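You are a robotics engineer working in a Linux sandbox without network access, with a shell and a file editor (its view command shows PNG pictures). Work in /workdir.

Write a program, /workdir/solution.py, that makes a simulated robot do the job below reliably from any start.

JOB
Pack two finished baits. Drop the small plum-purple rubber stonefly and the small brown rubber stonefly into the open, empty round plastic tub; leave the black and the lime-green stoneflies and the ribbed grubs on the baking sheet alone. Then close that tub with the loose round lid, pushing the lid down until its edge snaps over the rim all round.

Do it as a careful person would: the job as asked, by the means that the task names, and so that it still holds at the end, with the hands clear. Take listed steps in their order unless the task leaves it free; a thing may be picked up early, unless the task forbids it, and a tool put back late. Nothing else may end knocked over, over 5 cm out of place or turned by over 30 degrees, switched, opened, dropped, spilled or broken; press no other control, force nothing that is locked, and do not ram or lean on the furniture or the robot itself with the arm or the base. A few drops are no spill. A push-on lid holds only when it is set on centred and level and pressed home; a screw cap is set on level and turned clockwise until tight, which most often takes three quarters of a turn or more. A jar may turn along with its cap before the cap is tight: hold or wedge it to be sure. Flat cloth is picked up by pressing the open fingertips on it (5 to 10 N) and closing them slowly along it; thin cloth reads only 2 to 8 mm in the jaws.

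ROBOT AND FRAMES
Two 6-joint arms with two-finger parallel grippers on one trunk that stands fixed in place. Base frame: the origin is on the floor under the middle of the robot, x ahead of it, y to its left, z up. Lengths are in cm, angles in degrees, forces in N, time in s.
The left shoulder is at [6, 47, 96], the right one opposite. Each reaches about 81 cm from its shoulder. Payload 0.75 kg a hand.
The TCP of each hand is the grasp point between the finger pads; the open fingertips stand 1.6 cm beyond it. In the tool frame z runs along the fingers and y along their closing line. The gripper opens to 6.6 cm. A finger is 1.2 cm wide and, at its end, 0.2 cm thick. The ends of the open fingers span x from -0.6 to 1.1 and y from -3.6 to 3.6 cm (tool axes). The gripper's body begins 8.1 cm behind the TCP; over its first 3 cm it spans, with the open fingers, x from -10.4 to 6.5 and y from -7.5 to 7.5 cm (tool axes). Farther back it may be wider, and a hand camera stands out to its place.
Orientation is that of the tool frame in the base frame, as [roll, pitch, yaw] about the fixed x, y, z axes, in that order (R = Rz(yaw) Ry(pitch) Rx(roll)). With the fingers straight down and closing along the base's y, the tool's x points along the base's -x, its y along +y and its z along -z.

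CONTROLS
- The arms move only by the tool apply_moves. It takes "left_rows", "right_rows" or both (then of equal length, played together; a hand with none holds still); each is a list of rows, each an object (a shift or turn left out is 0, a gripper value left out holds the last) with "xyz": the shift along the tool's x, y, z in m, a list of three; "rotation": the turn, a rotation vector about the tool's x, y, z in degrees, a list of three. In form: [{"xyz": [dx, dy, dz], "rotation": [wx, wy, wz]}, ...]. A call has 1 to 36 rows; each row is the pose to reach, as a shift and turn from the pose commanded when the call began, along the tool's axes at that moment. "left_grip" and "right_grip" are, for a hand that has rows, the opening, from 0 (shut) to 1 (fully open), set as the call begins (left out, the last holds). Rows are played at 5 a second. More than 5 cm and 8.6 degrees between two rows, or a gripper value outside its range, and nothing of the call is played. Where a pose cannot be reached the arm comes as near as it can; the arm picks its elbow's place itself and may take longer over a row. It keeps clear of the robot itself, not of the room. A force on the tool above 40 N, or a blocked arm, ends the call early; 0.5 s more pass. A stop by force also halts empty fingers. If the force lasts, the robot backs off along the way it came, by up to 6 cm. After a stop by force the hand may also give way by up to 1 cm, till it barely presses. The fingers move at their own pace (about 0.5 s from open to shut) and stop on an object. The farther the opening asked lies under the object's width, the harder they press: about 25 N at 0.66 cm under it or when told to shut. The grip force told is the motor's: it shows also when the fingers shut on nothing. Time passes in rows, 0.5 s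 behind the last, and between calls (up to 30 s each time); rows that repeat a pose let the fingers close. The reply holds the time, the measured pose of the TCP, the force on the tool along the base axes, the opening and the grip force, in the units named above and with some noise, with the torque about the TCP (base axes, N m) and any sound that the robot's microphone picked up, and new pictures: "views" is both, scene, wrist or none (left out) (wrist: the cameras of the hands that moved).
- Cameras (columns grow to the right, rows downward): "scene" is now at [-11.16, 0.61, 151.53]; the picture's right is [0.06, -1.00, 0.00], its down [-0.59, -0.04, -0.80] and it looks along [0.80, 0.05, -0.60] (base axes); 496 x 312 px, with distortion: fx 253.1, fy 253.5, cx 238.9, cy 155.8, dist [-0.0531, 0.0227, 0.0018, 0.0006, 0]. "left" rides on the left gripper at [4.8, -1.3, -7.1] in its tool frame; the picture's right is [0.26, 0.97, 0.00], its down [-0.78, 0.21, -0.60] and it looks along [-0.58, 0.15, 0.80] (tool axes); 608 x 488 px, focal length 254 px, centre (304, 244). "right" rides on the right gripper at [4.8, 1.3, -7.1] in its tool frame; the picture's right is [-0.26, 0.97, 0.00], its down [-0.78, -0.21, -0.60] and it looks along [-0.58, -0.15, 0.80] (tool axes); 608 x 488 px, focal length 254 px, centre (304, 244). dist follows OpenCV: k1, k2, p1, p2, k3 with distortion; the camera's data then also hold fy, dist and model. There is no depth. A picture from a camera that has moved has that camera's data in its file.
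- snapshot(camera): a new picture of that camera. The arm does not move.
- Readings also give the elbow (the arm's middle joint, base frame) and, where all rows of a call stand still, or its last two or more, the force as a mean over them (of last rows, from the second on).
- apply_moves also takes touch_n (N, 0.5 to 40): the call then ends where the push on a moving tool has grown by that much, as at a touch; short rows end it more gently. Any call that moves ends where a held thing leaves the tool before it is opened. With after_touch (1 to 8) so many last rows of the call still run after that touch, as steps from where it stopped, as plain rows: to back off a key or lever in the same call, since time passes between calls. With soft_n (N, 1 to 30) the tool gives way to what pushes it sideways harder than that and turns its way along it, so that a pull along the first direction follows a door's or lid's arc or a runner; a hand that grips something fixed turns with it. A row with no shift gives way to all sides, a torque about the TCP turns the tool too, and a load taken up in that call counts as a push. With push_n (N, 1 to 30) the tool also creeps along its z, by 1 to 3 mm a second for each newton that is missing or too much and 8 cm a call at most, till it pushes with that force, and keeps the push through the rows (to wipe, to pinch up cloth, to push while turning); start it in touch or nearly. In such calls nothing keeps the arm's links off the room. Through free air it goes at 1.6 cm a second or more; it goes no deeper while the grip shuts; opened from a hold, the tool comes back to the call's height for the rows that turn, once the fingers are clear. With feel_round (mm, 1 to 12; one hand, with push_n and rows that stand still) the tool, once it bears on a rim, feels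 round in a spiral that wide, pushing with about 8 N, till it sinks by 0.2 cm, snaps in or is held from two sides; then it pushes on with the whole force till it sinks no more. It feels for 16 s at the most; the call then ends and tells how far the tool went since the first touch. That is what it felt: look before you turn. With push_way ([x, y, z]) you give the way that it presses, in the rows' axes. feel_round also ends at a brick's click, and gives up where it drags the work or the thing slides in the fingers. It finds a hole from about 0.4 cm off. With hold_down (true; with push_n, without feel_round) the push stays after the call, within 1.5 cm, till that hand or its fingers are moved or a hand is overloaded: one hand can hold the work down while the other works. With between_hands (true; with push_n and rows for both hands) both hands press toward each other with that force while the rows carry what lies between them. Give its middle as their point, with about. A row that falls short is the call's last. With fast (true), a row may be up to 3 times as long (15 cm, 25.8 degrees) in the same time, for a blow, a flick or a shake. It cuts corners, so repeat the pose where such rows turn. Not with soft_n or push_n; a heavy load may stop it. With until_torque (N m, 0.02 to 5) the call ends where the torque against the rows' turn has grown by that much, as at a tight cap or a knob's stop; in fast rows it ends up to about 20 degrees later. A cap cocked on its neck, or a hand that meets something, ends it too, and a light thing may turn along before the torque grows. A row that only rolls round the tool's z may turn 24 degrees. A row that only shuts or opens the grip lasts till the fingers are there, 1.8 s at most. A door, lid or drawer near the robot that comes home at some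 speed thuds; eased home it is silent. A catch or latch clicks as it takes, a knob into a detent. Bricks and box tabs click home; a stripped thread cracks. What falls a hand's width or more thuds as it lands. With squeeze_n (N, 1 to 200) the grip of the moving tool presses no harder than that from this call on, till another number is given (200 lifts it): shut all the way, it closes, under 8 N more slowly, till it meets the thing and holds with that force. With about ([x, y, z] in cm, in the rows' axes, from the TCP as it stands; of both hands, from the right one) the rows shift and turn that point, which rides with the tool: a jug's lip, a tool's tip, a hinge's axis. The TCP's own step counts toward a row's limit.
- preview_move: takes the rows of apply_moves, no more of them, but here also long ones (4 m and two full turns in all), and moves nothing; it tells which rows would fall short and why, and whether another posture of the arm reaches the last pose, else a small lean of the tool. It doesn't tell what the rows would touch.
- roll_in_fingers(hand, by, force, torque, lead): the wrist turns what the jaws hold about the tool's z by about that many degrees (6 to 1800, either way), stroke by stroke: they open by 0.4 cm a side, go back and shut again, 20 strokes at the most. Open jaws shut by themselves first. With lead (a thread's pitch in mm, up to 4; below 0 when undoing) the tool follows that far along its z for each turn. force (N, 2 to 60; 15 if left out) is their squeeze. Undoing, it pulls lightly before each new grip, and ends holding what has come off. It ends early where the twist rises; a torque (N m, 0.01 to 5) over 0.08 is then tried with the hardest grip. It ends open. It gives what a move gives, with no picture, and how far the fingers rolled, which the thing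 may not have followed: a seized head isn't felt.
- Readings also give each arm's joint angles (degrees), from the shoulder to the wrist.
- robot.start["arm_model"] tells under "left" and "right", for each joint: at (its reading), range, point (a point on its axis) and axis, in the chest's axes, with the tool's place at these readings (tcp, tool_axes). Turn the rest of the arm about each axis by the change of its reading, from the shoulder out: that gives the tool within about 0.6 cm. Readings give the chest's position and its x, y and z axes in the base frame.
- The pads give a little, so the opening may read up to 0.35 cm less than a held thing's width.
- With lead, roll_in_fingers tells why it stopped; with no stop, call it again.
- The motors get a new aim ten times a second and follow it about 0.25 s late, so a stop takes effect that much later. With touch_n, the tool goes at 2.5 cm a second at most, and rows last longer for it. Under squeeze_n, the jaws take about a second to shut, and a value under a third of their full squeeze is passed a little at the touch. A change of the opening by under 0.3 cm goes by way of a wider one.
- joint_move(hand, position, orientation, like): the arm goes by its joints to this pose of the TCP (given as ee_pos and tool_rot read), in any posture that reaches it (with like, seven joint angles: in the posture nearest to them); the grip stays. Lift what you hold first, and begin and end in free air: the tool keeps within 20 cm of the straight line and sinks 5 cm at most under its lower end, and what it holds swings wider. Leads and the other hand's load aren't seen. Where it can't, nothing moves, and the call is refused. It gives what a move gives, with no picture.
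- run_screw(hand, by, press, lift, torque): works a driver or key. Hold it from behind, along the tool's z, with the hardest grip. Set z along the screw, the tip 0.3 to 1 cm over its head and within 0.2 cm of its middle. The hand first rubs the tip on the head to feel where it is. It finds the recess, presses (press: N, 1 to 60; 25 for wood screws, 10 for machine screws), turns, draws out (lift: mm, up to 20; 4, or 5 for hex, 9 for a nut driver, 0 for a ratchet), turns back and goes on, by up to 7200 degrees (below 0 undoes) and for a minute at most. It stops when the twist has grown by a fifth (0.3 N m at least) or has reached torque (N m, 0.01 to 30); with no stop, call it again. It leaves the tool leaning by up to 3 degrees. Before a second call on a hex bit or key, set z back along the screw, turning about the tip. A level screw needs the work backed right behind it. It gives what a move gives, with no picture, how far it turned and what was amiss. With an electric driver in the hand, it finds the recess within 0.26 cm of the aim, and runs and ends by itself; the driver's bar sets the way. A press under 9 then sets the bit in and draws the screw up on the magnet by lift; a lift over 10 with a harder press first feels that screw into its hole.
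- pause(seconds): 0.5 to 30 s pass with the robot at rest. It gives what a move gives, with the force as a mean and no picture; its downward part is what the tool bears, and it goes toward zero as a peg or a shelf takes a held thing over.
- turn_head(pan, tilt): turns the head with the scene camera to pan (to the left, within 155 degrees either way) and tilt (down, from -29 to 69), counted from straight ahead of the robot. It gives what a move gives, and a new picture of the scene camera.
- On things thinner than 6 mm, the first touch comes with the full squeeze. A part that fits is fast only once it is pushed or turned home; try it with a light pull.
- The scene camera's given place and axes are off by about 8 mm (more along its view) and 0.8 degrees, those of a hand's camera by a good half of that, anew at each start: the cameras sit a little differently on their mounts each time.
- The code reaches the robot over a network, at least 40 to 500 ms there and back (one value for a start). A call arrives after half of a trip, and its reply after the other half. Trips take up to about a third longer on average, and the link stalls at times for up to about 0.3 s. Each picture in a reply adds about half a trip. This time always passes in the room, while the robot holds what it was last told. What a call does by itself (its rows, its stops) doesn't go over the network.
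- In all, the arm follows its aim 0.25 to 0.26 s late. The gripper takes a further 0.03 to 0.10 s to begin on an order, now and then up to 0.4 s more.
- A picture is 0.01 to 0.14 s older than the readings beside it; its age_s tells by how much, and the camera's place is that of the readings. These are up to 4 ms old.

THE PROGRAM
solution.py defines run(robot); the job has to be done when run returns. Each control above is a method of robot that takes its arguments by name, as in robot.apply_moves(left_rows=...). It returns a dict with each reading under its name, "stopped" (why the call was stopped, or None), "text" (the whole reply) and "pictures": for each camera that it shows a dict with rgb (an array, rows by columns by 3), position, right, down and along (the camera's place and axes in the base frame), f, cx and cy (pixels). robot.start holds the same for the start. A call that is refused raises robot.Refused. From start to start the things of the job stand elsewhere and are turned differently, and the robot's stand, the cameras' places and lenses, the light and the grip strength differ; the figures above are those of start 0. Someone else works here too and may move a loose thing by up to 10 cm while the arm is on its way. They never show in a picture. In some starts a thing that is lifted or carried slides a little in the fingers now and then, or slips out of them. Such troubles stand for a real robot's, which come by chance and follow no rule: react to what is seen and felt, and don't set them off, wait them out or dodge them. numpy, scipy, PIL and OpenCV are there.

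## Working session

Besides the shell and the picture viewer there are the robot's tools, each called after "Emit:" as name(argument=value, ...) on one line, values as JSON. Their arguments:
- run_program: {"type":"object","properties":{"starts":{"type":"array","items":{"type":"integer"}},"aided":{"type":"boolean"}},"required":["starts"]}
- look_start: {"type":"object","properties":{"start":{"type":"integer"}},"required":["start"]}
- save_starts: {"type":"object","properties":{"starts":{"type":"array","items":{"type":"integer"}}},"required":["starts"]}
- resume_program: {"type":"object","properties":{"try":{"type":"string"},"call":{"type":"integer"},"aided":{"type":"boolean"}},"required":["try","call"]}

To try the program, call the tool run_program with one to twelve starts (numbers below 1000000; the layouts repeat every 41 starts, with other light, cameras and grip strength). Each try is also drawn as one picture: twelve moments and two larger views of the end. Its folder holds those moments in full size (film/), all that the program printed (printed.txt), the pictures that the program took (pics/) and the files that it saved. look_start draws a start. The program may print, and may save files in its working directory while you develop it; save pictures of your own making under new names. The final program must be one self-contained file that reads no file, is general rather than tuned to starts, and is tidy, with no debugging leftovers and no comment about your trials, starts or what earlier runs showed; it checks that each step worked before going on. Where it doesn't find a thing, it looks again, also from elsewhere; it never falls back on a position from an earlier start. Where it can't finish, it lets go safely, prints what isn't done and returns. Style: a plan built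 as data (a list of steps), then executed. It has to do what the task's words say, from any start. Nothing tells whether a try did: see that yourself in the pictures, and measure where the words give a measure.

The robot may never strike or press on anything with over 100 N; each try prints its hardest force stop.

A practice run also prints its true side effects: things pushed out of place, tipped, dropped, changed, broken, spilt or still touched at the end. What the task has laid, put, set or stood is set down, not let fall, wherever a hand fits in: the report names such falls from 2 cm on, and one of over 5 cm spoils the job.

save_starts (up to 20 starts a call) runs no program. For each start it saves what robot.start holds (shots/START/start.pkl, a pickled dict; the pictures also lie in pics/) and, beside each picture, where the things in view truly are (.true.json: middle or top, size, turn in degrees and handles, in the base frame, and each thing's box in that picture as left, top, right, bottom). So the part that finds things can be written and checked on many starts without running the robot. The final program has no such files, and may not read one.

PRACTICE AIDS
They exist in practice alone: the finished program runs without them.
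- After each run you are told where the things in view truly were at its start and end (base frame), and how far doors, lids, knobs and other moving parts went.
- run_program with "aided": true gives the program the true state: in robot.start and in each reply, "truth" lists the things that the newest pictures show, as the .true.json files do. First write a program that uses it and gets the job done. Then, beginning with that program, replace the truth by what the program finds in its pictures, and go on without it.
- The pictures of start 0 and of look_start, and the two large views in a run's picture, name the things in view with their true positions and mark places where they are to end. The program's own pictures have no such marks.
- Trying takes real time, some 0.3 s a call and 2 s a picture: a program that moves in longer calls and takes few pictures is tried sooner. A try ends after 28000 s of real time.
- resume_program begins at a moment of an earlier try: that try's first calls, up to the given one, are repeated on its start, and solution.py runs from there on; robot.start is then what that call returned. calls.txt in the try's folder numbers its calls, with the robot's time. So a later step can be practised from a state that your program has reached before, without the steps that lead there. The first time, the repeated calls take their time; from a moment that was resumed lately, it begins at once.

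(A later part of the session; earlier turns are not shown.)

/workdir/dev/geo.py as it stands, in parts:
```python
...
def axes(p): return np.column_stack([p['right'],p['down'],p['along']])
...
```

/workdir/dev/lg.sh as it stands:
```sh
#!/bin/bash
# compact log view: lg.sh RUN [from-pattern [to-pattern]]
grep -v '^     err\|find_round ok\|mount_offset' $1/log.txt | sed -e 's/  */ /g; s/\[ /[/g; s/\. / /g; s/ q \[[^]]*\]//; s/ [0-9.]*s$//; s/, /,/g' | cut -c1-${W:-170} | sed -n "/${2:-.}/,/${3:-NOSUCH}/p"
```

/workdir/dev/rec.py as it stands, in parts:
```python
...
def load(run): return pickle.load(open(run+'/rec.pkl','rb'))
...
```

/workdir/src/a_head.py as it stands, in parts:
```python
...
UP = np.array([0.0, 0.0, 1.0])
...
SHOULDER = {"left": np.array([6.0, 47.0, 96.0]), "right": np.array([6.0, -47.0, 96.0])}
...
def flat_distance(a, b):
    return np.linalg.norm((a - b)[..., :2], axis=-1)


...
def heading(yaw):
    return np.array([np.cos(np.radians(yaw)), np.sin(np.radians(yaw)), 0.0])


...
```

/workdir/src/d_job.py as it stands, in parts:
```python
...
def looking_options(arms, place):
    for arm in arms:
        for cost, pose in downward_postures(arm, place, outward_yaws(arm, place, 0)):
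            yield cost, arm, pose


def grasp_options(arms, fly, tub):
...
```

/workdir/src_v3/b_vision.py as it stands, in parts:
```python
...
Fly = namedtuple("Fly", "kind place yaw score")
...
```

Emit:
run_program(starts=[0,2,3,7], aided=true)

```text
start 0: the program ran to its end; ended at 215 s after 112 calls; force stops 0; side effects: none; picture: runs/028_start0/film.png
truly, at the start (base frame, cm): plum stonefly middle [54.7, 14.6, 94.3], turned 140.0 degrees; bait tub middle [46.1, 1.4, 97.0], turned 109.0 degrees; brown stonefly middle [36.6, 15.2, 94.3], turned 14.0 degrees
truly, at the end (base frame, cm): plum stonefly middle [48.4, 8.8, 94.3], turned 44.0 degrees; bait tub middle [46.1, 1.4, 97.0], turned 109.0 degrees; brown stonefly middle [36.6, 15.2, 94.3], turned 14.0 degrees
truly, parts that move: hook drawer slides from 0 (shut) to 300 (open) mm: 0 at the start, 0 to 0 on the way, 0 at the end
pick up the plum stonefly: the plum stonefly is no longer where it was
pick up the plum stonefly: the plum stonefly is not in the fingers
pick up the plum stonefly: the plum stonefly is not in the fingers
pick up the plum stonefly: the plum stonefly is not in the fingers
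pick up the plum stonefly: the plum stonefly is not in the fingers
not done: pick up the plum stonefly, drop the plum stonefly, pick up the brown stonefly, drop the brown stonefly, slide the lid over the edge, pinch the lid, hook the lid on the tub, let the lid down, press the lid home

start 2: the program ran to its end; ended at 248 s after 137 calls; force stops 0; side effects: none; picture: runs/028_start2/film.png
truly, at the start (base frame, cm): plum stonefly middle [52.5, 27.0, 94.3], turned 27.0 degrees; bait tub middle [43.7, 7.9, 97.0], turned 99.0 degrees; brown stonefly middle [42.5, 29.9, 94.3], turned -133.0 degrees; tool drawer middle [48.6, -37.4, 83.5], slid to 0.0 (shut 0.0, open 30.0); jug cap middle [66.9, 12.0, 101.2], turned -90.0 degrees; tub lid middle [47.0, -10.0, 94.6], turned -90.0 degrees; hook drawer middle [48.6, 5.4, 83.5], slid to 0.0 (shut 0.0, open 30.0); tub lid middle [67.9, 9.7, 99.9], turned -90.0 degrees
truly, at the end (base frame, cm): bait tub middle [43.0, 7.2, 97.0], turned 99.0 degrees; tool drawer middle [48.6, -37.4, 83.5], slid to 0.0 (shut 0.0, open 30.0)
truly, parts that move: tool drawer slides from 0 (shut) to 300 (open) mm: 0 at the start, 0 to 0 on the way, 0 at the end; hook drawer slides from 0 (shut) to 300 (open) mm: 0 at the start, 0 to 0 on the way, 0 at the end
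done

start 3: the program ran to its end; ended at 305 s after 147 calls; force stops 0; side effects: none; picture: runs/028_start3/film.png
truly, at the start (base frame, cm): plum stonefly middle [48.1, 26.9, 94.3], turned -166.0 degrees; bait tub middle [39.8, 8.6, 97.0], turned 74.0 degrees; brown stonefly middle [28.1, 22.2, 94.3], turned 136.0 degrees; jug cap middle [61.9, 17.0, 101.2], turned -90.0 degrees; tool drawer middle [43.6, -32.4, 83.5], slid to 0.0 (shut 0.0, open 30.0); tub lid middle [42.0, -5.0, 94.6], turned -90.0 degrees; tub lid middle [62.9, 14.7, 99.9], turned -90.0 degrees; hook drawer middle [43.6, 10.4, 83.5], slid to 0.0 (shut 0.0, open 30.0); plastisol puck middle [62.9, 14.7, 96.7], turned -90.0 degrees; bait tub middle [62.9, 14.7, 97.4], turned -90.0 degrees; chartreuse bottle cap middle [56.0, -82.0, 108.0], turned -90.0 degrees
truly, at the end (base frame, cm): bait tub middle [40.5, 8.8, 97.0], turned 78.0 degrees; tool drawer middle [43.6, -32.4, 83.5], slid to 0.0 (shut 0.0, open 30.0); tub lid middle [40.5, 8.8, 99.6], turned -83.0 degrees; chartreuse bottle cap middle [56.0, -82.0, 108.0], turned -90.0 degrees
truly, parts that move: tool drawer slides from 0 (shut) to 300 (open) mm: 0 at the start, 0 to 0 on the way, 0 at the end; hook drawer slides from 0 (shut) to 300 (open) mm: 0 at the start, 0 to 0 on the way, 0 at the end
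done

start 7: the program ran to its end; ended at 315 s after 140 calls; force stops 0; side effects: stonefly red is still touched; stonefly red does not stay where it was left; picture: runs/028_start7/film.png
truly, at the start (base frame, cm): plum stonefly middle [44.5, 4.1, 94.3], turned -81.0 degrees; bait tub middle [45.3, -7.5, 97.0], turned -44.0 degrees; brown stonefly middle [49.1, 8.0, 94.3], turned 47.0 degrees; tub lid middle [52.0, -25.0, 94.6], turned -90.0 degrees; hook drawer middle [53.6, -9.6, 83.5], slid to 0.0 (shut 0.0, open 30.0)
truly, at the end (base frame, cm): plum stonefly middle [43.1, 6.1, 104.4], turned -69.0 degrees; bait tub middle [53.4, -10.0, 97.0], turned -45.0 degrees; brown stonefly middle [49.1, 8.0, 94.3], turned 47.0 degrees; hook drawer middle [53.6, -9.6, 83.5], slid to 0.0 (shut 0.0, open 30.0); jug cap middle [71.9, -3.0, 101.2], turned -90.0 degrees; tub lid middle [72.9, -5.3, 99.9], turned -90.0 degrees; plastisol puck middle [72.9, -5.3, 96.7], turned -90.0 degrees; bait tub middle [72.9, -5.3, 97.4], turned -90.0 degrees; tub lid middle [52.0, -25.0, 94.6], turned -90.0 degrees; tool drawer middle [53.6, -52.4, 83.5], slid to 0.0 (shut 0.0, open 30.0); amber grub middle [75.3, -23.8, 94.9]
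truly, parts that move: hook drawer slides from 0 (shut) to 300 (open) mm: 0 at the start, 0 to 0 on the way, 0 at the end; tool drawer slides from 0 (shut) to 300 (open) mm: 0 at the start, 0 to 0 on the way, 0 at the end
drop the plum stonefly: no posture to reach the tub
drop the plum stonefly: no posture to reach the tub
drop the plum stonefly: no posture to reach the tub
drop the plum stonefly: no posture to reach the tub
drop the plum stonefly: no posture to reach the tub
.py", line 1183, in run
    job.let_go()
    ~~~~~~~~~~^^
  File "solution.py", line 1146, in let_go
    arm.go(Pose(at_height(self.taken_at.tip, BENCH + 11), self.taken_at.axes))
    ~~~~~~^^^^^^^^^^^^^^^^^^^^^^^^^^^^^^^^^^^^^^^^^^^^^^^^^^^^^^^^^^^^^^^^^^^^
  File "solution.py", line 1231, in go
    _go(self, goal, *a, **k); log('     err', self.pose.tip - goal.tip, turn_vector(self.pose.axes @ goal.axes.T).round(1))
    ~~~^^^^^^^^^^^^^^^^^^^^^
  File "solution.py", line 625, in go
    raise Trouble(f"the {self.side} arm can't reach there")
<run_path>.Trouble: the left arm can't reach there
```

```bash
cd /workdir; W=190 dev/lg.sh runs/028_start0 'pick up the plum' | head -64
```

```text
== pick up the plum stonefly
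#9 t22 l r10 tip [51.83 16.33 104.71] op 6.6
#10 snapshot left pl[54.7,14.6,94.3] y140 tub[46.1,1.4,97.0] t0 br[36.6,15.2,94.3] y14 lid[68.6,-9.2,94.6] t0
 find_flies ['plum [54.4 16.8] y130 s0.84']
#11 t25 l r6 tip [52.41 19.16 104.5 ] op 6.6
#12 snapshot left pl[54.7,14.6,94.3] y140 tub[46.1,1.4,97.0] t0 br[36.6,15.2,94.3] y14 lid[68.6,-9.2,94.6] t0
 find_flies ['plum [54.1 17.1] y130 s0.88']
#13 t26 l r2 {'left_grip': 0.4545454545454546} tip [52.4 19.18 104.54] op 3.0
#14 t28 l r7 tip [54.07 17 97.11] op 3.0
#15 snapshot left pl[48.5,9.4,94.3] y68 tub[46.1,1.4,97.0] t0 br[36.6,15.2,94.3] y14 lid[68.6,-9.2,94.6] t0
 find_flies []
!! TROUBLE the plum stonefly is no longer where it was
#16 t30 l r4 tip [53.23 17.48 98.16] op 3.0
#17 t31 l jm tip [53.26 17.57 97.93] op 3.0
#18 t33 l r7 tip [46.47 21.53 109.55] op 3.0
== find the things
#19 t37 l r16 tip [29.9 46.97 116.03] op 3.0
#20 turn_head None pl[48.5,9.4,94.3] y68 tub[46.1,1.4,97.0] t0 br[36.6,15.2,94.3] y14
 fit_round [46.14 1.4 94 ] axis [-0 0.] sup 0.87
 fit_round [69.25 -8.95 94 ] axis [-0.1 0.1] sup 0.90
 find_front_edge [57.99 -20.6 94 ] 46.0
 find_flies ['brown [33.5 16.7] y50 s0.54','brown [36.1 -20.6] y160 s0.51','brown [36.9 15.1] y20 s0.88','brown [40.7 -11.5] y30 s0.66','brown [48.7 9.8] y60 s0.90','brown [51.1 -20.3] y160 
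== look into the tub
#21 t46 l r22 tip [43.63 4.2 107.51] op 3.0
#22 t47 l r2 {'left_grip': 1.0} tip [43.61 4.21 107.53] op 6.62
#23 t48 l r4 tip [43.68 4.26 107.49] op 6.62
#24 snapshot left pl[48.5,9.4,94.3] y68 tub[46.1,1.4,97.0] t0 br[36.6,15.2,94.3] y14 lid[68.6,-9.2,94.6] t0
 fit_round [47.19 3.35 93.58] axis [-1.9 -6.1] sup 0.80
 find_flies_in_tub {}
== pick up the plum stonefly
#25 t51 l r7 tip [46.48 11.57 104.45] op 6.62
#26 snapshot left pl[48.5,9.4,94.3] y68 tub[46.1,1.4,97.0] t0 br[36.6,15.2,94.3] y14 lid[68.6,-9.2,94.6] t0
 find_flies ['plum [49.1 11.7] y60 s0.90']
#27 t56 l r13 tip [49.69 15.44 104.52] op 6.62
#28 snapshot left pl[48.5,9.4,94.3] y68 tub[46.1,1.4,97.0] t0 br[36.6,15.2,94.3] y14 lid[68.6,-9.2,94.6] t0
 find_flies ['plum [49.1 12.2] y60 s0.92']
#29 t57 l r2 {'left_grip': 0.4545454545454546} tip [49.72 15.44 104.48] op 2.99
#30 t59 l r8 tip [49.09 12.26 96.87] op 2.99
#31 snapshot left pl[48.5,9.4,94.3] y68 tub[46.1,1.4,97.0] t0 br[36.6,15.2,94.3] y14 lid[68.6,-9.2,94.6] t0
 find_flies ['plum [48.9 11.8] y60 s0.91']
#32 t61 l r4 tip [48.94 11.9 95.33] op 2.99
#33 t64 l r13 {'push_n': 6} tip [48.87 11.86 93.5 ] op 2.93 [-7.8,5.5,4.2]
#34 t66 l r2 {'left_grip': 0.0} tip [49.02 11.84 93.49] op 0.01
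#35 t67 l r3 tip [48.76 11.85 94.63] op 0.01
#36 t68 l r1 tip [48.69 11.89 95.14] op 0.01
#37 t69 l jm tip [48.65 11.95 94.9 ] op 0.01
#38 t71 l r8 tip [49.66 15.32 103.76] op 0.01
!! TROUBLE the plum stonefly is not in the fingers
#39 t72 l r4 tip [49.95 16.64 107.83] op 0.01
#40 t73 l jm tip [50.31 16.58 106.36] op 0.01
#41 t75 l r4 tip [43.55 20.12 111.29] op 0.01
== find the things
#42 t80 l r20 tip [29.8 47.01 115.96] op 0.01
#43 turn_head None pl[48.4,8.8,94.3] y44 tub[46.1,1.4,97.0] t0 br[36.6,15.2,94.3] y14
 fit_round [46.15 1.4 94 ] axis [-0 0.] sup 0.87
 fit_round [69.26 -8.92 94 ] axis [-0.1 0.1] sup 0.90
 find_front_edge [58 -20.58 94 ] 46.0
 find_flies ['brown [33.5 16.7] y50 s0.55','brown [35.6 -20.3] y160 s0.51','brown [37 15.1] y20 s0.88','brown [40.7 -11.5] y30 s0.66','plum [48.7 9 ] y40 s0.89','brown [51.1 -20.3] y160 s0.6
== look into the tub
#44 t89 l r22 tip [43.69 4.29 107.49] op 0.01
#45 t91 l r2 {'left_grip': 1.0} tip [43.66 4.14 107.44] op 6.6
#46 t92 l r4 tip [43.69 4.23 107.33] op 6.6
#47 snapshot left pl[48.4,8.8,94.3] y44 tub[46.1,1.4,97.0] t0 br[36.6,15.2,94.3] y14 lid[68.6,-9.2,94.6] t0
 fit_round [47.15 3.3 93.54] axis [-2 -6.] sup 0.75
```

View /workdir/runs/028_start3/film.png

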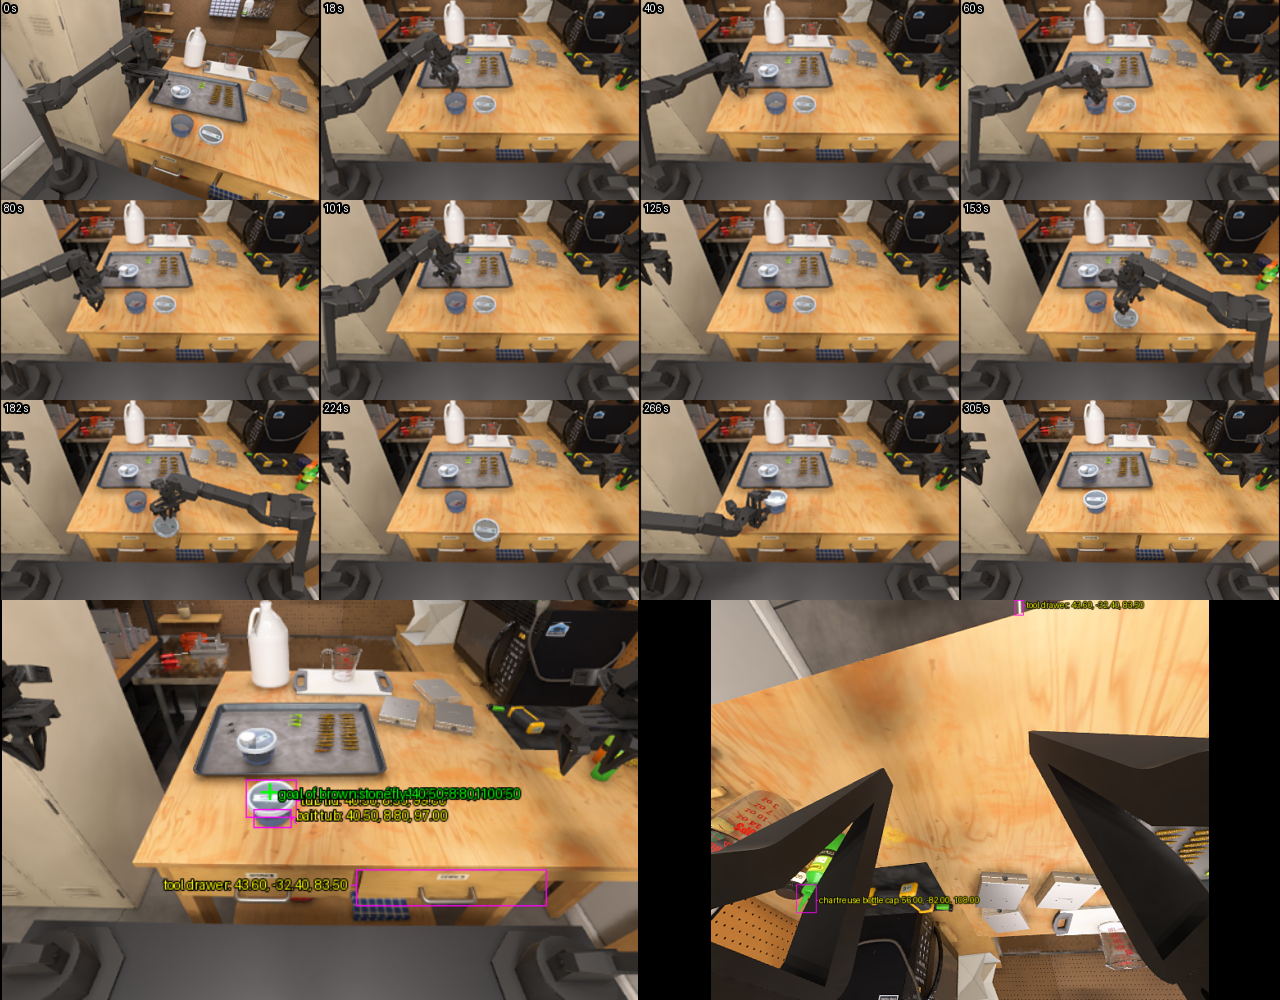

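```bash
cd /workdir && W=150 dev/lg.sh runs/028_start0 '#47 ' | grep -v 'find_flies \[.brown\|fit_round\|jm\|== \|front_edge' | grep -B6 -A1 "grip': 0.0" | head -40; grep mount_offset runs/028_start0/log.txt; ls runs/028_start0/film runs/028_start0/pics | head -60; cat dev/rec.py
```

```text
#52 t102 l r2 {'left_grip': 0.4545454545454546} tip [50.86 16.02 103.74] op 2.99
#53 t104 l r8 tip [49.08 12.06 96.95] op 2.99
#54 snapshot left pl[48.4,8.8,94.3] y44 tub[46.1,1.4,97.0] t0 br[36.6,15.2,94.3] y14 lid[68.6,-9.2,94.6] t0
 find_flies ['plum [48.8 11.5] y40 s0.89']
#55 t106 l r4 tip [48.75 11.5 94.92] op 2.99
#56 t109 l r13 {'push_n': 6} tip [48.73 11.49 93.36] op 2.94 [2.2,2.2,10.3]
#57 t111 l r2 {'left_grip': 0.0} tip [48.82 11.48 93.38] op 0.01
#58 t112 l r3 tip [48.54 11.54 94.1 ] op 0.01
--
#75 t147 l r2 {'left_grip': 0.4545454545454546} tip [50.85 16.06 103.66] op 3.0
#76 t149 l r8 tip [49.11 11.95 96.78] op 3.0
#77 snapshot left pl[48.4,8.8,94.3] y44 tub[46.1,1.4,97.0] t0 br[36.6,15.2,94.3] y14 lid[68.6,-9.2,94.6] t0
 find_flies ['plum [48.8 11.4] y40 s0.90']
#78 t151 l r4 tip [48.79 11.45 95.22] op 3.0
#79 t154 l r13 {'push_n': 6} tip [48.79 11.42 93.35] op 3.06 [-1.5,3.7,6.2]
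#80 t156 l r2 {'left_grip': 0.0} tip [48.82 11.47 93.35] op 0.0
#81 t157 l r3 tip [48.58 11.49 94.16] op 0.0
--
#98 t192 l r2 {'left_grip': 0.4545454545454546} tip [50.89 16.11 103.64] op 3.01
#99 t194 l r8 tip [49.17 12.08 96.86] op 3.01
#100 snapshot left pl[48.4,8.8,94.3] y44 tub[46.1,1.4,97.0] t0 br[36.6,15.2,94.3] y14 lid[68.6,-9.2,94.6] t0
 find_flies ['plum [48.8 11.4] y40 s0.89']
#101 t196 l r4 tip [48.81 11.53 95.05] op 3.01
#102 t199 l r13 {'push_n': 6} tip [48.79 11.49 93.35] op 3.03 [-2.2,3.7,8.0]
#103 t201 l r2 {'left_grip': 0.0} tip [48.79 11.51 93.35] op 0.0
#104 t202 l r3 tip [48.56 11.53 93.94] op 0.0
    mount_offset (array([ 0.28, -0.2 , -0.58]), np.float32(0.59575135)) 0.2s
    mount_offset (array([ 0.26, -0.16, -0.6 ]), np.float32(0.5706458)) 0.2s
    mount_offset (array([ 0.3 , -0.2 , -0.62]), np.float32(0.53854555)) 0.1s
    mount_offset (array([ 0.3 , -0.16, -0.62]), np.float32(0.6080686)) 0.2s
    mount_offset (array([ 0.3 , -0.18, -0.68]), np.float32(0.5841617)) 0.2s
    mount_offset (array([ 0.32, -0.22, -0.62]), np.float32(0.6175452)) 0.2s
    mount_offset (array([ 0.3 , -0.18, -0.66]), np.float32(0.60902864)) 0.2s
    mount_offset (array([ 0.28, -0.18, -0.64]), np.float32(0.59981984)) 0.2s
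    mount_offset (array([ 0.32, -0.26, -0.66]), np.float32(0.6330616)) 0.2s
    mount_offset (array([ 0.3 , -0.2 , -0.66]), np.float32(0.60912824)) 0.2s
    mount_offset (array([ 0.28, -0.18, -0.6 ]), np.float32(0.6034643)) 0.2s
    mount_offset (array([ 0.3 , -0.26, -0.68]), np.float32(0.6491023)) 0.2s
    mount_offset (array([ 0.3 , -0.18, -0.62]), np.float32(0.6058661)) 0.2s
    mount_offset (array([ 0.28, -0.16, -0.6 ]), np.float32(0.6021787)) 0.1s
    mount_offset (array([ 0.3 , -0.26, -0.64]), np.float32(0.6535108)) 0.2s
runs/028_start0/film:
00_0s.png
01_17s.png
02_37s.png
03_51s.png
04_71s.png
05_89s.png
06_100s.png
07_118s.png
08_134s.png
09_162s.png
10_192s.png
11_215s.png

runs/028_start0/pics:
000_left.json
000_left.png
000_right.json
000_right.png
000_scene.json
000_scene.png
006_scene.json
006_scene.png
010_left.json
010_left.png
012_left.json
012_left.png
015_left.json
015_left.png
018_left.json
018_left.png
025_scene.json
025_scene.png
030_left.json
030_left.png
033_left.json
033_left.png
035_left.json
035_left.png
039_left.json
039_left.png
054_scene.json
054_scene.png
059_left.json
059_left.png
062_left.json
062_left.png
065_left.json
065_left.png
068_left.json
068_left.png
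084_scene.json
084_scene.png
089_left.json
089_left.png
091_left.json
091_left.png
094_left.json
094_left.png
097_left.json
import pickle,sys,time,json,os
exec(''.join(open('/workdir/src/'+f+'.py').read()+'\n' for f in('a_head','b_vision','c_arm','d_job')))
np.set_printoptions(precision=2,suppress=True,linewidth=200)
def load(run): return pickle.load(open(run+'/rec.pkl','rb'))
def view_of(r):
    v=View(dict(r['lens'],rgb=cv2.imdecode(r['png'],1)),r['position'],r['axes']); v.hidden=cv2.imdecode(r['hidden'],0); return v
def bgr(v): return np.ascontiguousarray(v.lens['rgb'][...,::-1])
def truth(r):
    T={}
    for t in r['truth'] or []:
        n=t['name']
        if n in('plum stonefly','brown stonefly'): T[n[:-9]]=t
        elif n in('tub lid','bait tub'):
            z=t['centre'][2]
            if (n=='bait tub' and z==97.4 or n=='tub lid' and z==99.9) and not t.get('tilt'): continue
            T[n[-3:]]=t
    return T
def montage(ims,cols,scale,out='dev/a.png'):
    ims=[cv2.resize(i,None,fx=scale,fy=scale,interpolation=cv2.INTER_AREA if scale<1 else cv2.INTER_CUBIC) for i in ims]
    H=max(i.shape[0] for i in ims); W=max(i.shape[1] for i in ims); M=np.zeros((H*((len(ims)+cols-1)//cols),W*cols,3),np.uint8)
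    for k,i in enumerate(ims): M[k//cols*H:k//cols*H+i.shape[0],k%cols*W:k%cols*W+i.shape[1]]=i
    cv2.imwrite(out,M)
def label(im,t): cv2.putText(im,str(t),(5,25),0,0.8,(0,255,255),2); return im
def overlay(v,shape,f,crop=True,zoom=2,text=''):
    im=cv2.resize(bgr(v),None,fx=zoom,fy=zoom,interpolation=cv2.INTER_CUBIC)
    uv=v.project(next(contours(v,shape,f.foot,f.axis)))
    P=lambda x:np.round(((x+0.5)*zoom-0.5)*8).astype(np.int32)
    for p in P(uv): cv2.circle(im,tuple(map(int,p)),6,(0,0,255),-1,cv2.LINE_AA,3)
    if crop:
        lo=np.maximum((uv.min(0)-15)*zoom,0).astype(int); hi=((uv.max(0)+15)*zoom).astype(int); im=im[lo[1]:hi[1],lo[0]:hi[0]].copy()
    return label(im,text)
def strip(ims,height=None,width=2000,out='dev/a.png'):
    if height: ims=[cv2.resize(i,(max(1,i.shape[1]*height//i.shape[0]),height),interpolation=cv2.INTER_AREA) for i in ims]
    H=max(i.shape[0] for i in ims); rows=[[]]
    for i in ims:
        if sum(j.shape[1] for j in rows[-1])+i.shape[1]>width: rows.append([])
        rows[-1].append(i)
    W=max(sum(j.shape[1] for j in r) for r in rows); M=np.zeros((H*len(rows),W,3),np.uint8)
    for k,r in enumerate(rows):
        x=0
        for i in r: M[k*H:k*H+i.shape[0],x:x+i.shape[1]]=i; x+=i.shape[1]
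    cv2.imwrite(out,M)
if __name__=='__main__':
    run,cols,scale=sys.argv[1],int(sys.argv[2]),float(sys.argv[3]); ns=list(map(int,sys.argv[4:])); ims={}
    for r in load(run):
        if r['n'] in ns and r['n'] not in ims:
            v=view_of(r); im=bgr(v)
            cv2.drawContours(im,cv2.findContours(v.hidden,cv2.RETR_LIST,cv2.CHAIN_APPROX_NONE)[0],-1,(0,255,0),1); ims[r['n']]=label(im,r['n'])
    montage(list(ims.values()),cols,scale)
```

```bash
cd /workdir && python3 dev/rec.py runs/028_start0 2 0.9 28 31 54 77; sed -n '/^#31 /,/^#35 /p' runs/028_start0/log.txt | cut -c1-170
```

```text
#31 snapshot left pl[48.5, 9.4, 94.3] y68 tub[46.1, 1.4, 97.0] t0 br[36.6, 15.2, 94.3] y14 lid[68.6, -9.2, 94.6] t0
    find_flies ['plum [48.9 11.8] y60 s0.91'] 0.1s
#32 t61 l r4  tip [48.94 11.9  95.33] op 2.99  q [-33.  36.  56. -18.  80.  69.]
     err [0.06 0.1  0.13] [ 0.2 -0.3  0.1]
#33 t64 l r13 {'push_n': 6} tip [48.87 11.86 93.5 ] op 2.93 [-7.8, 5.5, 4.2] q [-33.  36.  60. -19.  77.  71.]
#34 t66 l r2 {'left_grip': 0.0} tip [49.02 11.84 93.49] op 0.01  q [-33.  36.  60. -19.  77.  71.]
#35 t67 l r3  tip [48.76 11.85 94.63] op 0.01  q [-33.  36.  57. -19.  80.  69.]
```

View /workdir/dev/a.png

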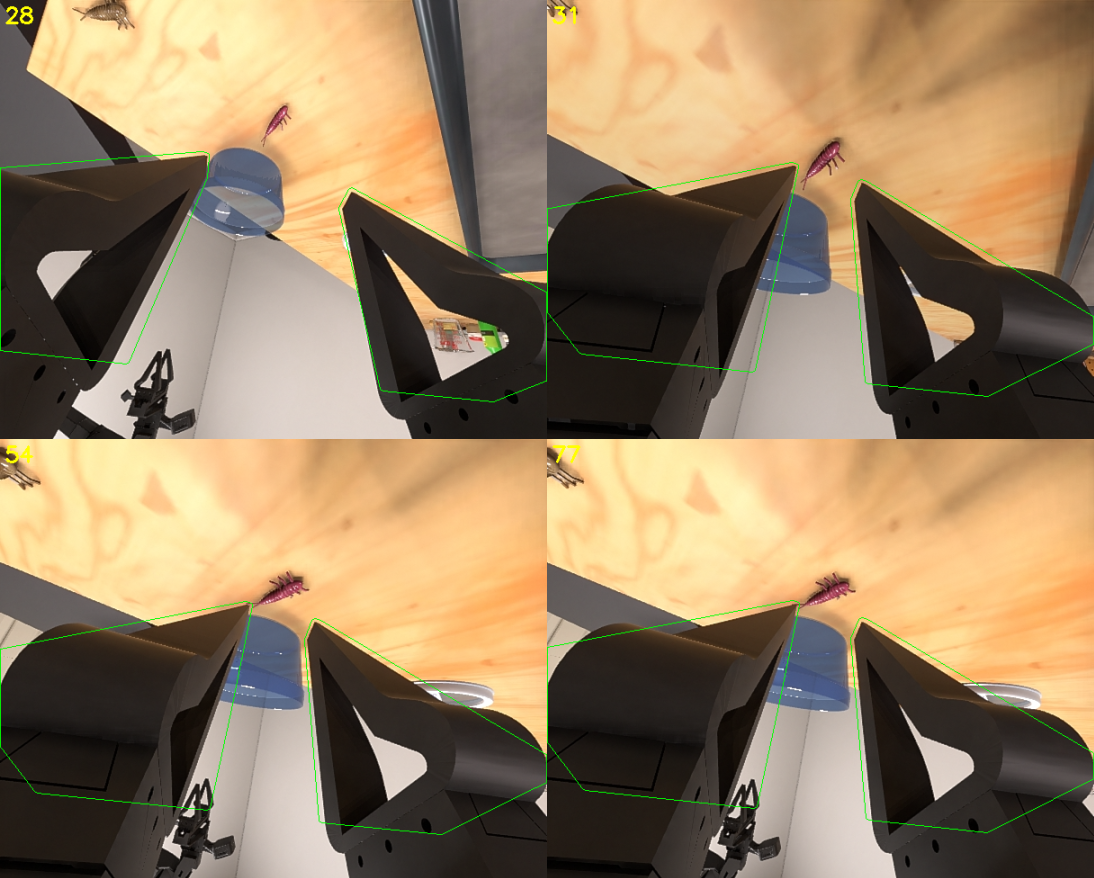

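```bash
cd /workdir && W=150 dev/lg.sh runs/028_start7 | grep -v 'find_flies \[.brown\|jm\|front_edge' | sed -n '1,62p'
```

```text
== find the things
#2 t2 l r4 tip [30.02 46.96 116.12] op 6.59
#4 t7 r r14 tip [29.96 -46.9 116.08] op 6.63
#5 turn_head None pl[44.5,4.1,94.3] y-81 tub[45.3,-7.5,97.0] t0 br[49.1,8.0,94.3] y47 lid[52.0,-25.0,94.6] t0
 fit_round [44.84 -7.84 94 ] axis [-0.1 0 ] sup 0.86
 fit_round [52.35 -25.8 94 ] axis [0.2 -0.1] sup 0.91
 find_flies ['plum [28.2 -3.2] y170 s0.46','brown [28.7 -26.6] y150 s0.73','brown [32.2 -29 ] y150 s0.77','plum [44.2 3.5] y100 s0.72','brown [49.2 8 
== look into the tub
#6 t18 r r20 tip [42.88 -9.84 107.53] op 6.63
#7 t19 r r4 tip [42.87 -9.77 107.6 ] op 6.63
#8 snapshot right pl[44.5,4.1,94.3] y-81 tub[45.3,-7.5,97.0] t0 br[49.1,8.0,94.3] y47 lid[52.0,-25.0,94.6] t0
 fit_round [45.17 -6.99 94.14] axis [-1.3 -0.6] sup 0.81
 find_flies_in_tub {}
== pick up the plum stonefly
#9 t25 r r20 tip [29.88 -46.93 116.13] op 6.63
#10 t30 l r21 tip [42.33 5.56 104.53] op 6.59
#11 snapshot left pl[44.5,4.1,94.3] y-81 tub[45.3,-7.5,97.0] t0 br[49.1,8.0,94.3] y47 lid[52.0,-25.0,94.6] t0
 find_flies ['plum [44.6 3.2] y100 s0.82','brown [49.3 7.7] y40 s0.88']
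#12 t34 l r7 tip [43.55 5.86 104.58] op 6.59
#13 snapshot left pl[44.5,4.1,94.3] y-81 tub[45.3,-7.5,97.0] t0 br[49.1,8.0,94.3] y47 lid[52.0,-25.0,94.6] t0
 find_flies ['plum [44.7 3.2] y100 s0.82']
#14 t36 l r2 {'left_grip': 0.4545454545454546} tip [43.56 5.87 104.58] op 2.99
#15 t38 l r7 tip [44.8 3.2 96.85] op 2.99
#16 snapshot left pl[44.5,4.1,94.3] y-81 tub[53.4,-10.0,97.0] t0 br[49.1,8.0,94.3] y47 lid[52.0,-25.0,94.6] t0
 find_flies ['plum [44.5 3.6] y100 s0.71']
#17 t41 l r4 tip [44.45 3.51 95.19] op 2.99
#18 t44 l r13 {'push_n': 6} tip [44.48 3.55 94.3 ] op 2.99 [14.6,-16.2,12.9]
#19 t47 l r2 {'left_grip': 0.0} tip [44.26 3.47 94.31] op 0.62
#20 t48 l r3 tip [44.3 3.64 95.9 ] op 0.62
#21 t49 l r1 tip [44.34 3.6 96.48] op 0.62
#23 t52 l r7 tip [43.5 5.91 104.57] op 0.62
== drop the plum stonefly
#24 t54 l r8 tip [41.46 -1.77 106.18] op 0.62
#25 snapshot left pl[41.6,-1.3,106.1] y-53 tub[53.4,-10.0,97.0] t0 br[49.1,8.0,94.3] y47 lid[52.0,-25.0,94.6] t0
 fit_round [53.18 -10.46 94.45] axis [-0.8 0.8] sup 0.43
!! TROUBLE no posture to reach the tub
#27 t59 l r7 tip [44.31 3.56 104.78] op 0.64
#28 t62 l r13 tip [44.25 3.47 94.89] op 0.64
#29 t63 l r2 {'left_grip': 0.4545454545454546} tip [44.16 3.41 94.87] op 2.99
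#30 t65 l r5 tip [43.47 4.4 98.06] op 2.99
#32 t68 l r7 tip [38.35 9.77 109.46] op 2.99
== find the things
#33 t73 l r19 tip [29.89 46.92 116.31] op 2.99
#34 turn_head None pl[44.1,3.8,94.3] y-69 tub[53.4,-10.0,97.0] t0 br[49.1,8.0,94.3] y47 lid[52.0,-25.0,94.6] t0
 fit_round [52.83 -10.37 94 ] axis [-0 0.] sup 0.81
 fit_round [52.31 -25.77 94 ] axis [0.2 -0.1] sup 0.91
== look into the tub
#35 t83 r r20 tip [49.99 -12.66 107.47] op 6.63
#36 t85 r r4 tip [49.85 -12.54 107.09] op 6.63
#37 snapshot right pl[44.1,3.8,94.3] y-69 tub[53.4,-10.0,97.0] t0 br[49.1,8.0,94.3] y47 lid[52.0,-25.0,94.6] t0
 fit_round [53.32 -9.53 94.25] axis [-1.6 -0.2] sup 0.75
 find_flies_in_tub {}
== pick up the plum stonefly
#38 t91 r r20 tip [29.89 -46.95 116.1 ] op 6.63
#39 t96 l r22 tip [41.94 5.28 104.59] op 2.99
#40 t98 l r2 {'left_grip': 1.0} tip [41.95 5.25 104.61] op 6.63
#41 snapshot left pl[44.1,3.8,94.3] y-69 tub[53.4,-10.0,97.0] t0 br[49.1,8.0,94.3] y47 lid[52.0,-25.0,94.6] t0
 find_flies ['plum [44.3 2.8] y110 s0.80','brown [49.2 7.6] y40 s0.87']
#42 t101 l r7 tip [43.24 5.43 104.51] op 6.63
#43 snapshot left pl[44.1,3.8,94.3] y-69 tub[53.4,-10.0,97.0] t0 br[49.1,8.0,94.3] y47 lid[52.0,-25.0,94.6] t0
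 find_flies ['plum [44.4 3 ] y110 s0.79']
#44 t104 l r2 {'left_grip': 0.4545454545454546} tip [43.27 5.42 104.63] op 3.01
```

```bash
cd /workdir && cat dev/t_plan.py | head -30; cat > dev/t_reach.py <<'P'
exec(open('dev/rec.py').read().split("if __name__")[0])
import glob
class A: 
    def __init__(s,side): s.side=side
arms=[A('left'),A('right')]
fly=Fly('plum',np.array([44.4,3,94.]),110,1); tub=np.array([53.3,-9.5,94.2])
for a in arms:
    o=sorted(grasp_options([a],fly,tub),key=lambda o:o[0])[:1]
    print(a.side,[(round(c,1),np.degrees(np.arccos(-p.axes[2,2])).round()) for c,_,p in o],[round(c,1) for c,_,_ in looking_options([a],tub)],[round(c,1) for c,_,_ in looking_options([a],tub+3*UP)])
for d in range(50,80,2):
    p=SHOULDER['left']*[1,1,0]+d*heading(-45)+94*UP
    print(d,[(round(c,1),int(np.degrees(np.arccos(-q.axes[2,2])).round())) for c,_,q in sorted(looking_options(arms[:1],p),key=lambda o:o[0])[:1]],[(round(c,1),int(np.degrees(np.arccos(-q.axes[2,2])).round())) for c,_,q in sorted(looking_options(arms[:1],p+3*UP),key=lambda o:o[0])[:1]])
for s in range(30):
    T={}
    for t in json.load(open(glob.glob(f'shots/{s}/pics/*scene.true.json')[0]))if 1 else []:
        n=t['name']; z=t['centre'][2]
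        if n in('plum stonefly','brown stonefly'): T[n[:2]]=t['centre']
        elif n=='bait tub' and z==97.0: T['tub']=t['centre']
        elif n=='tub lid' and z<95: T['lid']=t['centre']
    print(s,' '.join('%s %s L%.0f R%.0f'%(k,T[k][:2],*[flat_distance(np.array(T[k]),SHOULDER[x]) for x in SHOULDER]) for k in ('tub','pl','br','lid') if k in T))
P
python3 dev/t_reach.py
```

```text
import pickle,sys,time,json
exec(''.join(open('src/'+f+'.py').read()+'\n' for f in('a_head','b_vision','c_arm','d_job')))
np.set_printoptions(precision=1,suppress=True,linewidth=200)
class R: pass
for s in map(int,sys.argv[1:]):
    r=R(); r.start=pickle.load(open(f'shots/{s}/start.pkl','rb')); J=Job(r)
    v=View(r.start['pictures']['scene'])
    tub,lid=(find_round(v,sh,WORK_MIDDLE,WORK_RADIUS,0.02,0.3) for sh in (TUB,LID))
    J.tub,J.lid=tub.foot,lid.foot; J.edge=find_front_edge(v,lid.foot,span(70,1.0),40)
    t=time.time(); o=min(carry_options(J.arms,list(J.brink_places()),J.tub,J.edge.inward),key=lambda o:o[0]); hy=min(hook_options(o[1].side,o[2],J.tub,o[4]))[1]
    st=J.lid-2*J.edge.inward+1.2*UP; arm=cheapest(looking_options(J.arms,J.lid-2.5*J.edge.inward),'')[0]
    so=min(slide_options([arm],st,st+o[3]+4.5*J.edge.inward-J.lid,J.tub),key=lambda o:o[0]); S=o[1].side
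    print(s,J.tub[:2],J.lid[:2],'d%.1f'%J.depth_of(J.lid),'cost %.1f'%o[0],S[0],o[2],o[3][:2],o[4],hy,inverse(S,pinch_pose(S,standing(o[3]),o[4]),o[2]).round(),inverse(S,hook_pose(S,standing(J.tub),hy,pinched_lid(S),0.9),o[2]).round(),'| %s %.1f lean %.0f'%(arm.side[0],so[0],np.degrees(np.arccos(-so[2].axes[2,2]))),'%.1fs'%(time.time()-t))
left [(np.float64(5.2), np.float64(15.0))] [np.float64(4.8)] []
right [(np.float64(6.9), np.float64(25.0))] [np.float64(4.4), 0.6, 1.0, 1.4, 2.0, 2.6, np.float64(3.3), np.float64(6.9)] [0.6, 1.0, 1.4, 2.0, 2.6, 3.2, np.float64(4.8)]
50 [(0.0, 5)] [(np.float64(0.1), 5)]
52 [(0.0, 5)] [(0.2, 10)]
54 [(0.2, 10)] [(0.2, 10)]
56 [(0.2, 10)] [(0.4, 15)]
58 [(0.4, 15)] [(0.6, 20)]
60 [(0.6, 20)] [(0.6, 20)]
62 [(np.float64(0.7), 20)] [(1.0, 25)]
64 [(np.float64(1.0), 25)] [(1.4, 30)]
66 [(np.float64(1.5), 30)] [(2.0, 35)]
68 [(np.float64(2.0), 35)] [(2.6, 40)]
70 [(np.float64(2.7), 40)] [(3.2, 45)]
72 [(np.float64(3.7), 45)] [(4.0, 50)]
74 [(np.float64(5.4), 50)] []
76 [] []
78 [] []Traceback (most recent call last):
  File "/workdir/dev/t_reach.py", line 16, in <module>
    n=t['name']; z=t['centre'][2]
      ~^^^^^^^^
TypeError: string indices must be integers, not 'str'
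```

```bash
cd /workdir && python3 - <<'P'
import json,glob,numpy as np
S={'L':np.array([6,47]),'R':np.array([6,-47])}
for s in range(30):
    d=json.load(open(glob.glob(f'shots/{s}/pics/*scene.true.json')[0]))
    L=[v for v in d.values() if isinstance(v,list) and v and isinstance(v[0],dict)][0]; T={}
    for t in L:
        n=t['name']; z=t['centre'][2]
        if n in('plum stonefly','brown stonefly'): T[n[:2]]=t['centre']
        elif n=='bait tub' and z==97.0: T['tub']=t['centre']
        elif n=='tub lid' and z<95: T['lid']=t['centre']
    print(s,' '.join('%s(%.0f,%.0f)%.0f/%.0f'%(k,*T[k][:2],*[np.linalg.norm(np.array(T[k][:2])-S[x]) for x in S]) for k in ('tub','pl','br','lid') if k in T))
P
```

```text
0 tub(46,1)61/63 pl(55,15)58/79 br(37,15)44/69
1 tub(32,14)42/66 pl(48,15)53/75 br(45,21)47/78 lid(42,-5)63/55
2 tub(44,8)54/67 pl(52,27)51/87 br(42,30)40/85 lid(47,-10)70/55
3 tub(40,9)51/65 pl(48,27)47/85 br(28,22)33/73 lid(42,-5)63/55
4 tub(34,14)43/67 br(31,28)31/79 lid(42,-5)63/55
5 tub(37,5)52/60 pl(42,26)41/81 br(46,28)44/85 lid(42,-10)67/52
6 tub(44,9)54/67 pl(44,24)45/81 br(34,29)34/81 lid(42,-5)63/55
7 tub(45,-8)67/56 pl(44,4)58/64 br(49,8)58/70 lid(52,-25)85/51
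8 tub(51,2)64/66 pl(53,21)54/82 br(40,12)49/68 lid(52,-15)77/56
9 tub(42,12)50/69 pl(52,14)57/76 br(32,19)38/71 lid(47,-10)70/55
10 tub(48,-10)71/56 pl(41,4)55/62 br(37,10)49/65 lid(47,-30)87/44
11 tub(37,11)48/66 pl(49,27)47/86 br(29,22)34/73 lid(42,-5)63/55
12 tub(40,10)50/67 pl(42,19)46/75 br(41,30)39/85 lid(42,-5)63/55
13 tub(34,-8)62/48 pl(34,13)44/66 br(45,14)51/72 lid(42,-25)80/42
14 tub(34,11)46/65 pl(40,31)37/85 br(31,26)33/77 lid(42,-5)63/55
15 tub(46,10)54/70 pl(40,29)38/83 br(39,24)41/78 lid(47,-10)70/55
16 tub(40,17)46/72 pl(39,28)38/82 br(55,41)49/101
17 tub(43,8)54/66 pl(47,20)50/78 br(26,20)34/70 lid(42,-10)67/52
18 tub(38,-2)59/55 pl(40,7)53/64 lid(47,-20)79/49
19 tub(41,12)50/68 pl(34,22)37/75 br(44,32)41/88 lid(42,-5)63/55
20 tub(31,10)45/62 pl(42,21)44/77 br(42,29)40/84 lid(42,-5)63/55
21 tub(36,-4)60/52 br(32,9)46/62 lid(42,-25)80/42
22 tub(33,14)43/67 pl(49,17)53/77 br(36,39)31/91 lid(42,0)59/59
23 tub(41,-9)66/52 pl(34,6)50/59 br(37,15)45/69 lid(42,-25)80/42
24 tub(45,-8)67/56 pl(37,-7)62/51 br(44,14)50/72 lid(42,-25)80/42
25 tub(36,12)46/66 pl(36,28)36/81 br(30,30)29/81 lid(42,-5)63/55
26 tub(40,-2)60/57 pl(51,8)60/71 br(46,15)51/74 lid(47,-20)79/49
27 tub(37,7)51/62 pl(40,23)42/78 lid(47,-10)70/55
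28 tub(36,-6)61/51 pl(49,15)53/76 br(47,-8)69/57 lid(42,-25)80/42
29 tub(45,6)57/66 pl(48,14)54/74 br(44,24)44/81 lid(47,-10)70/55
```

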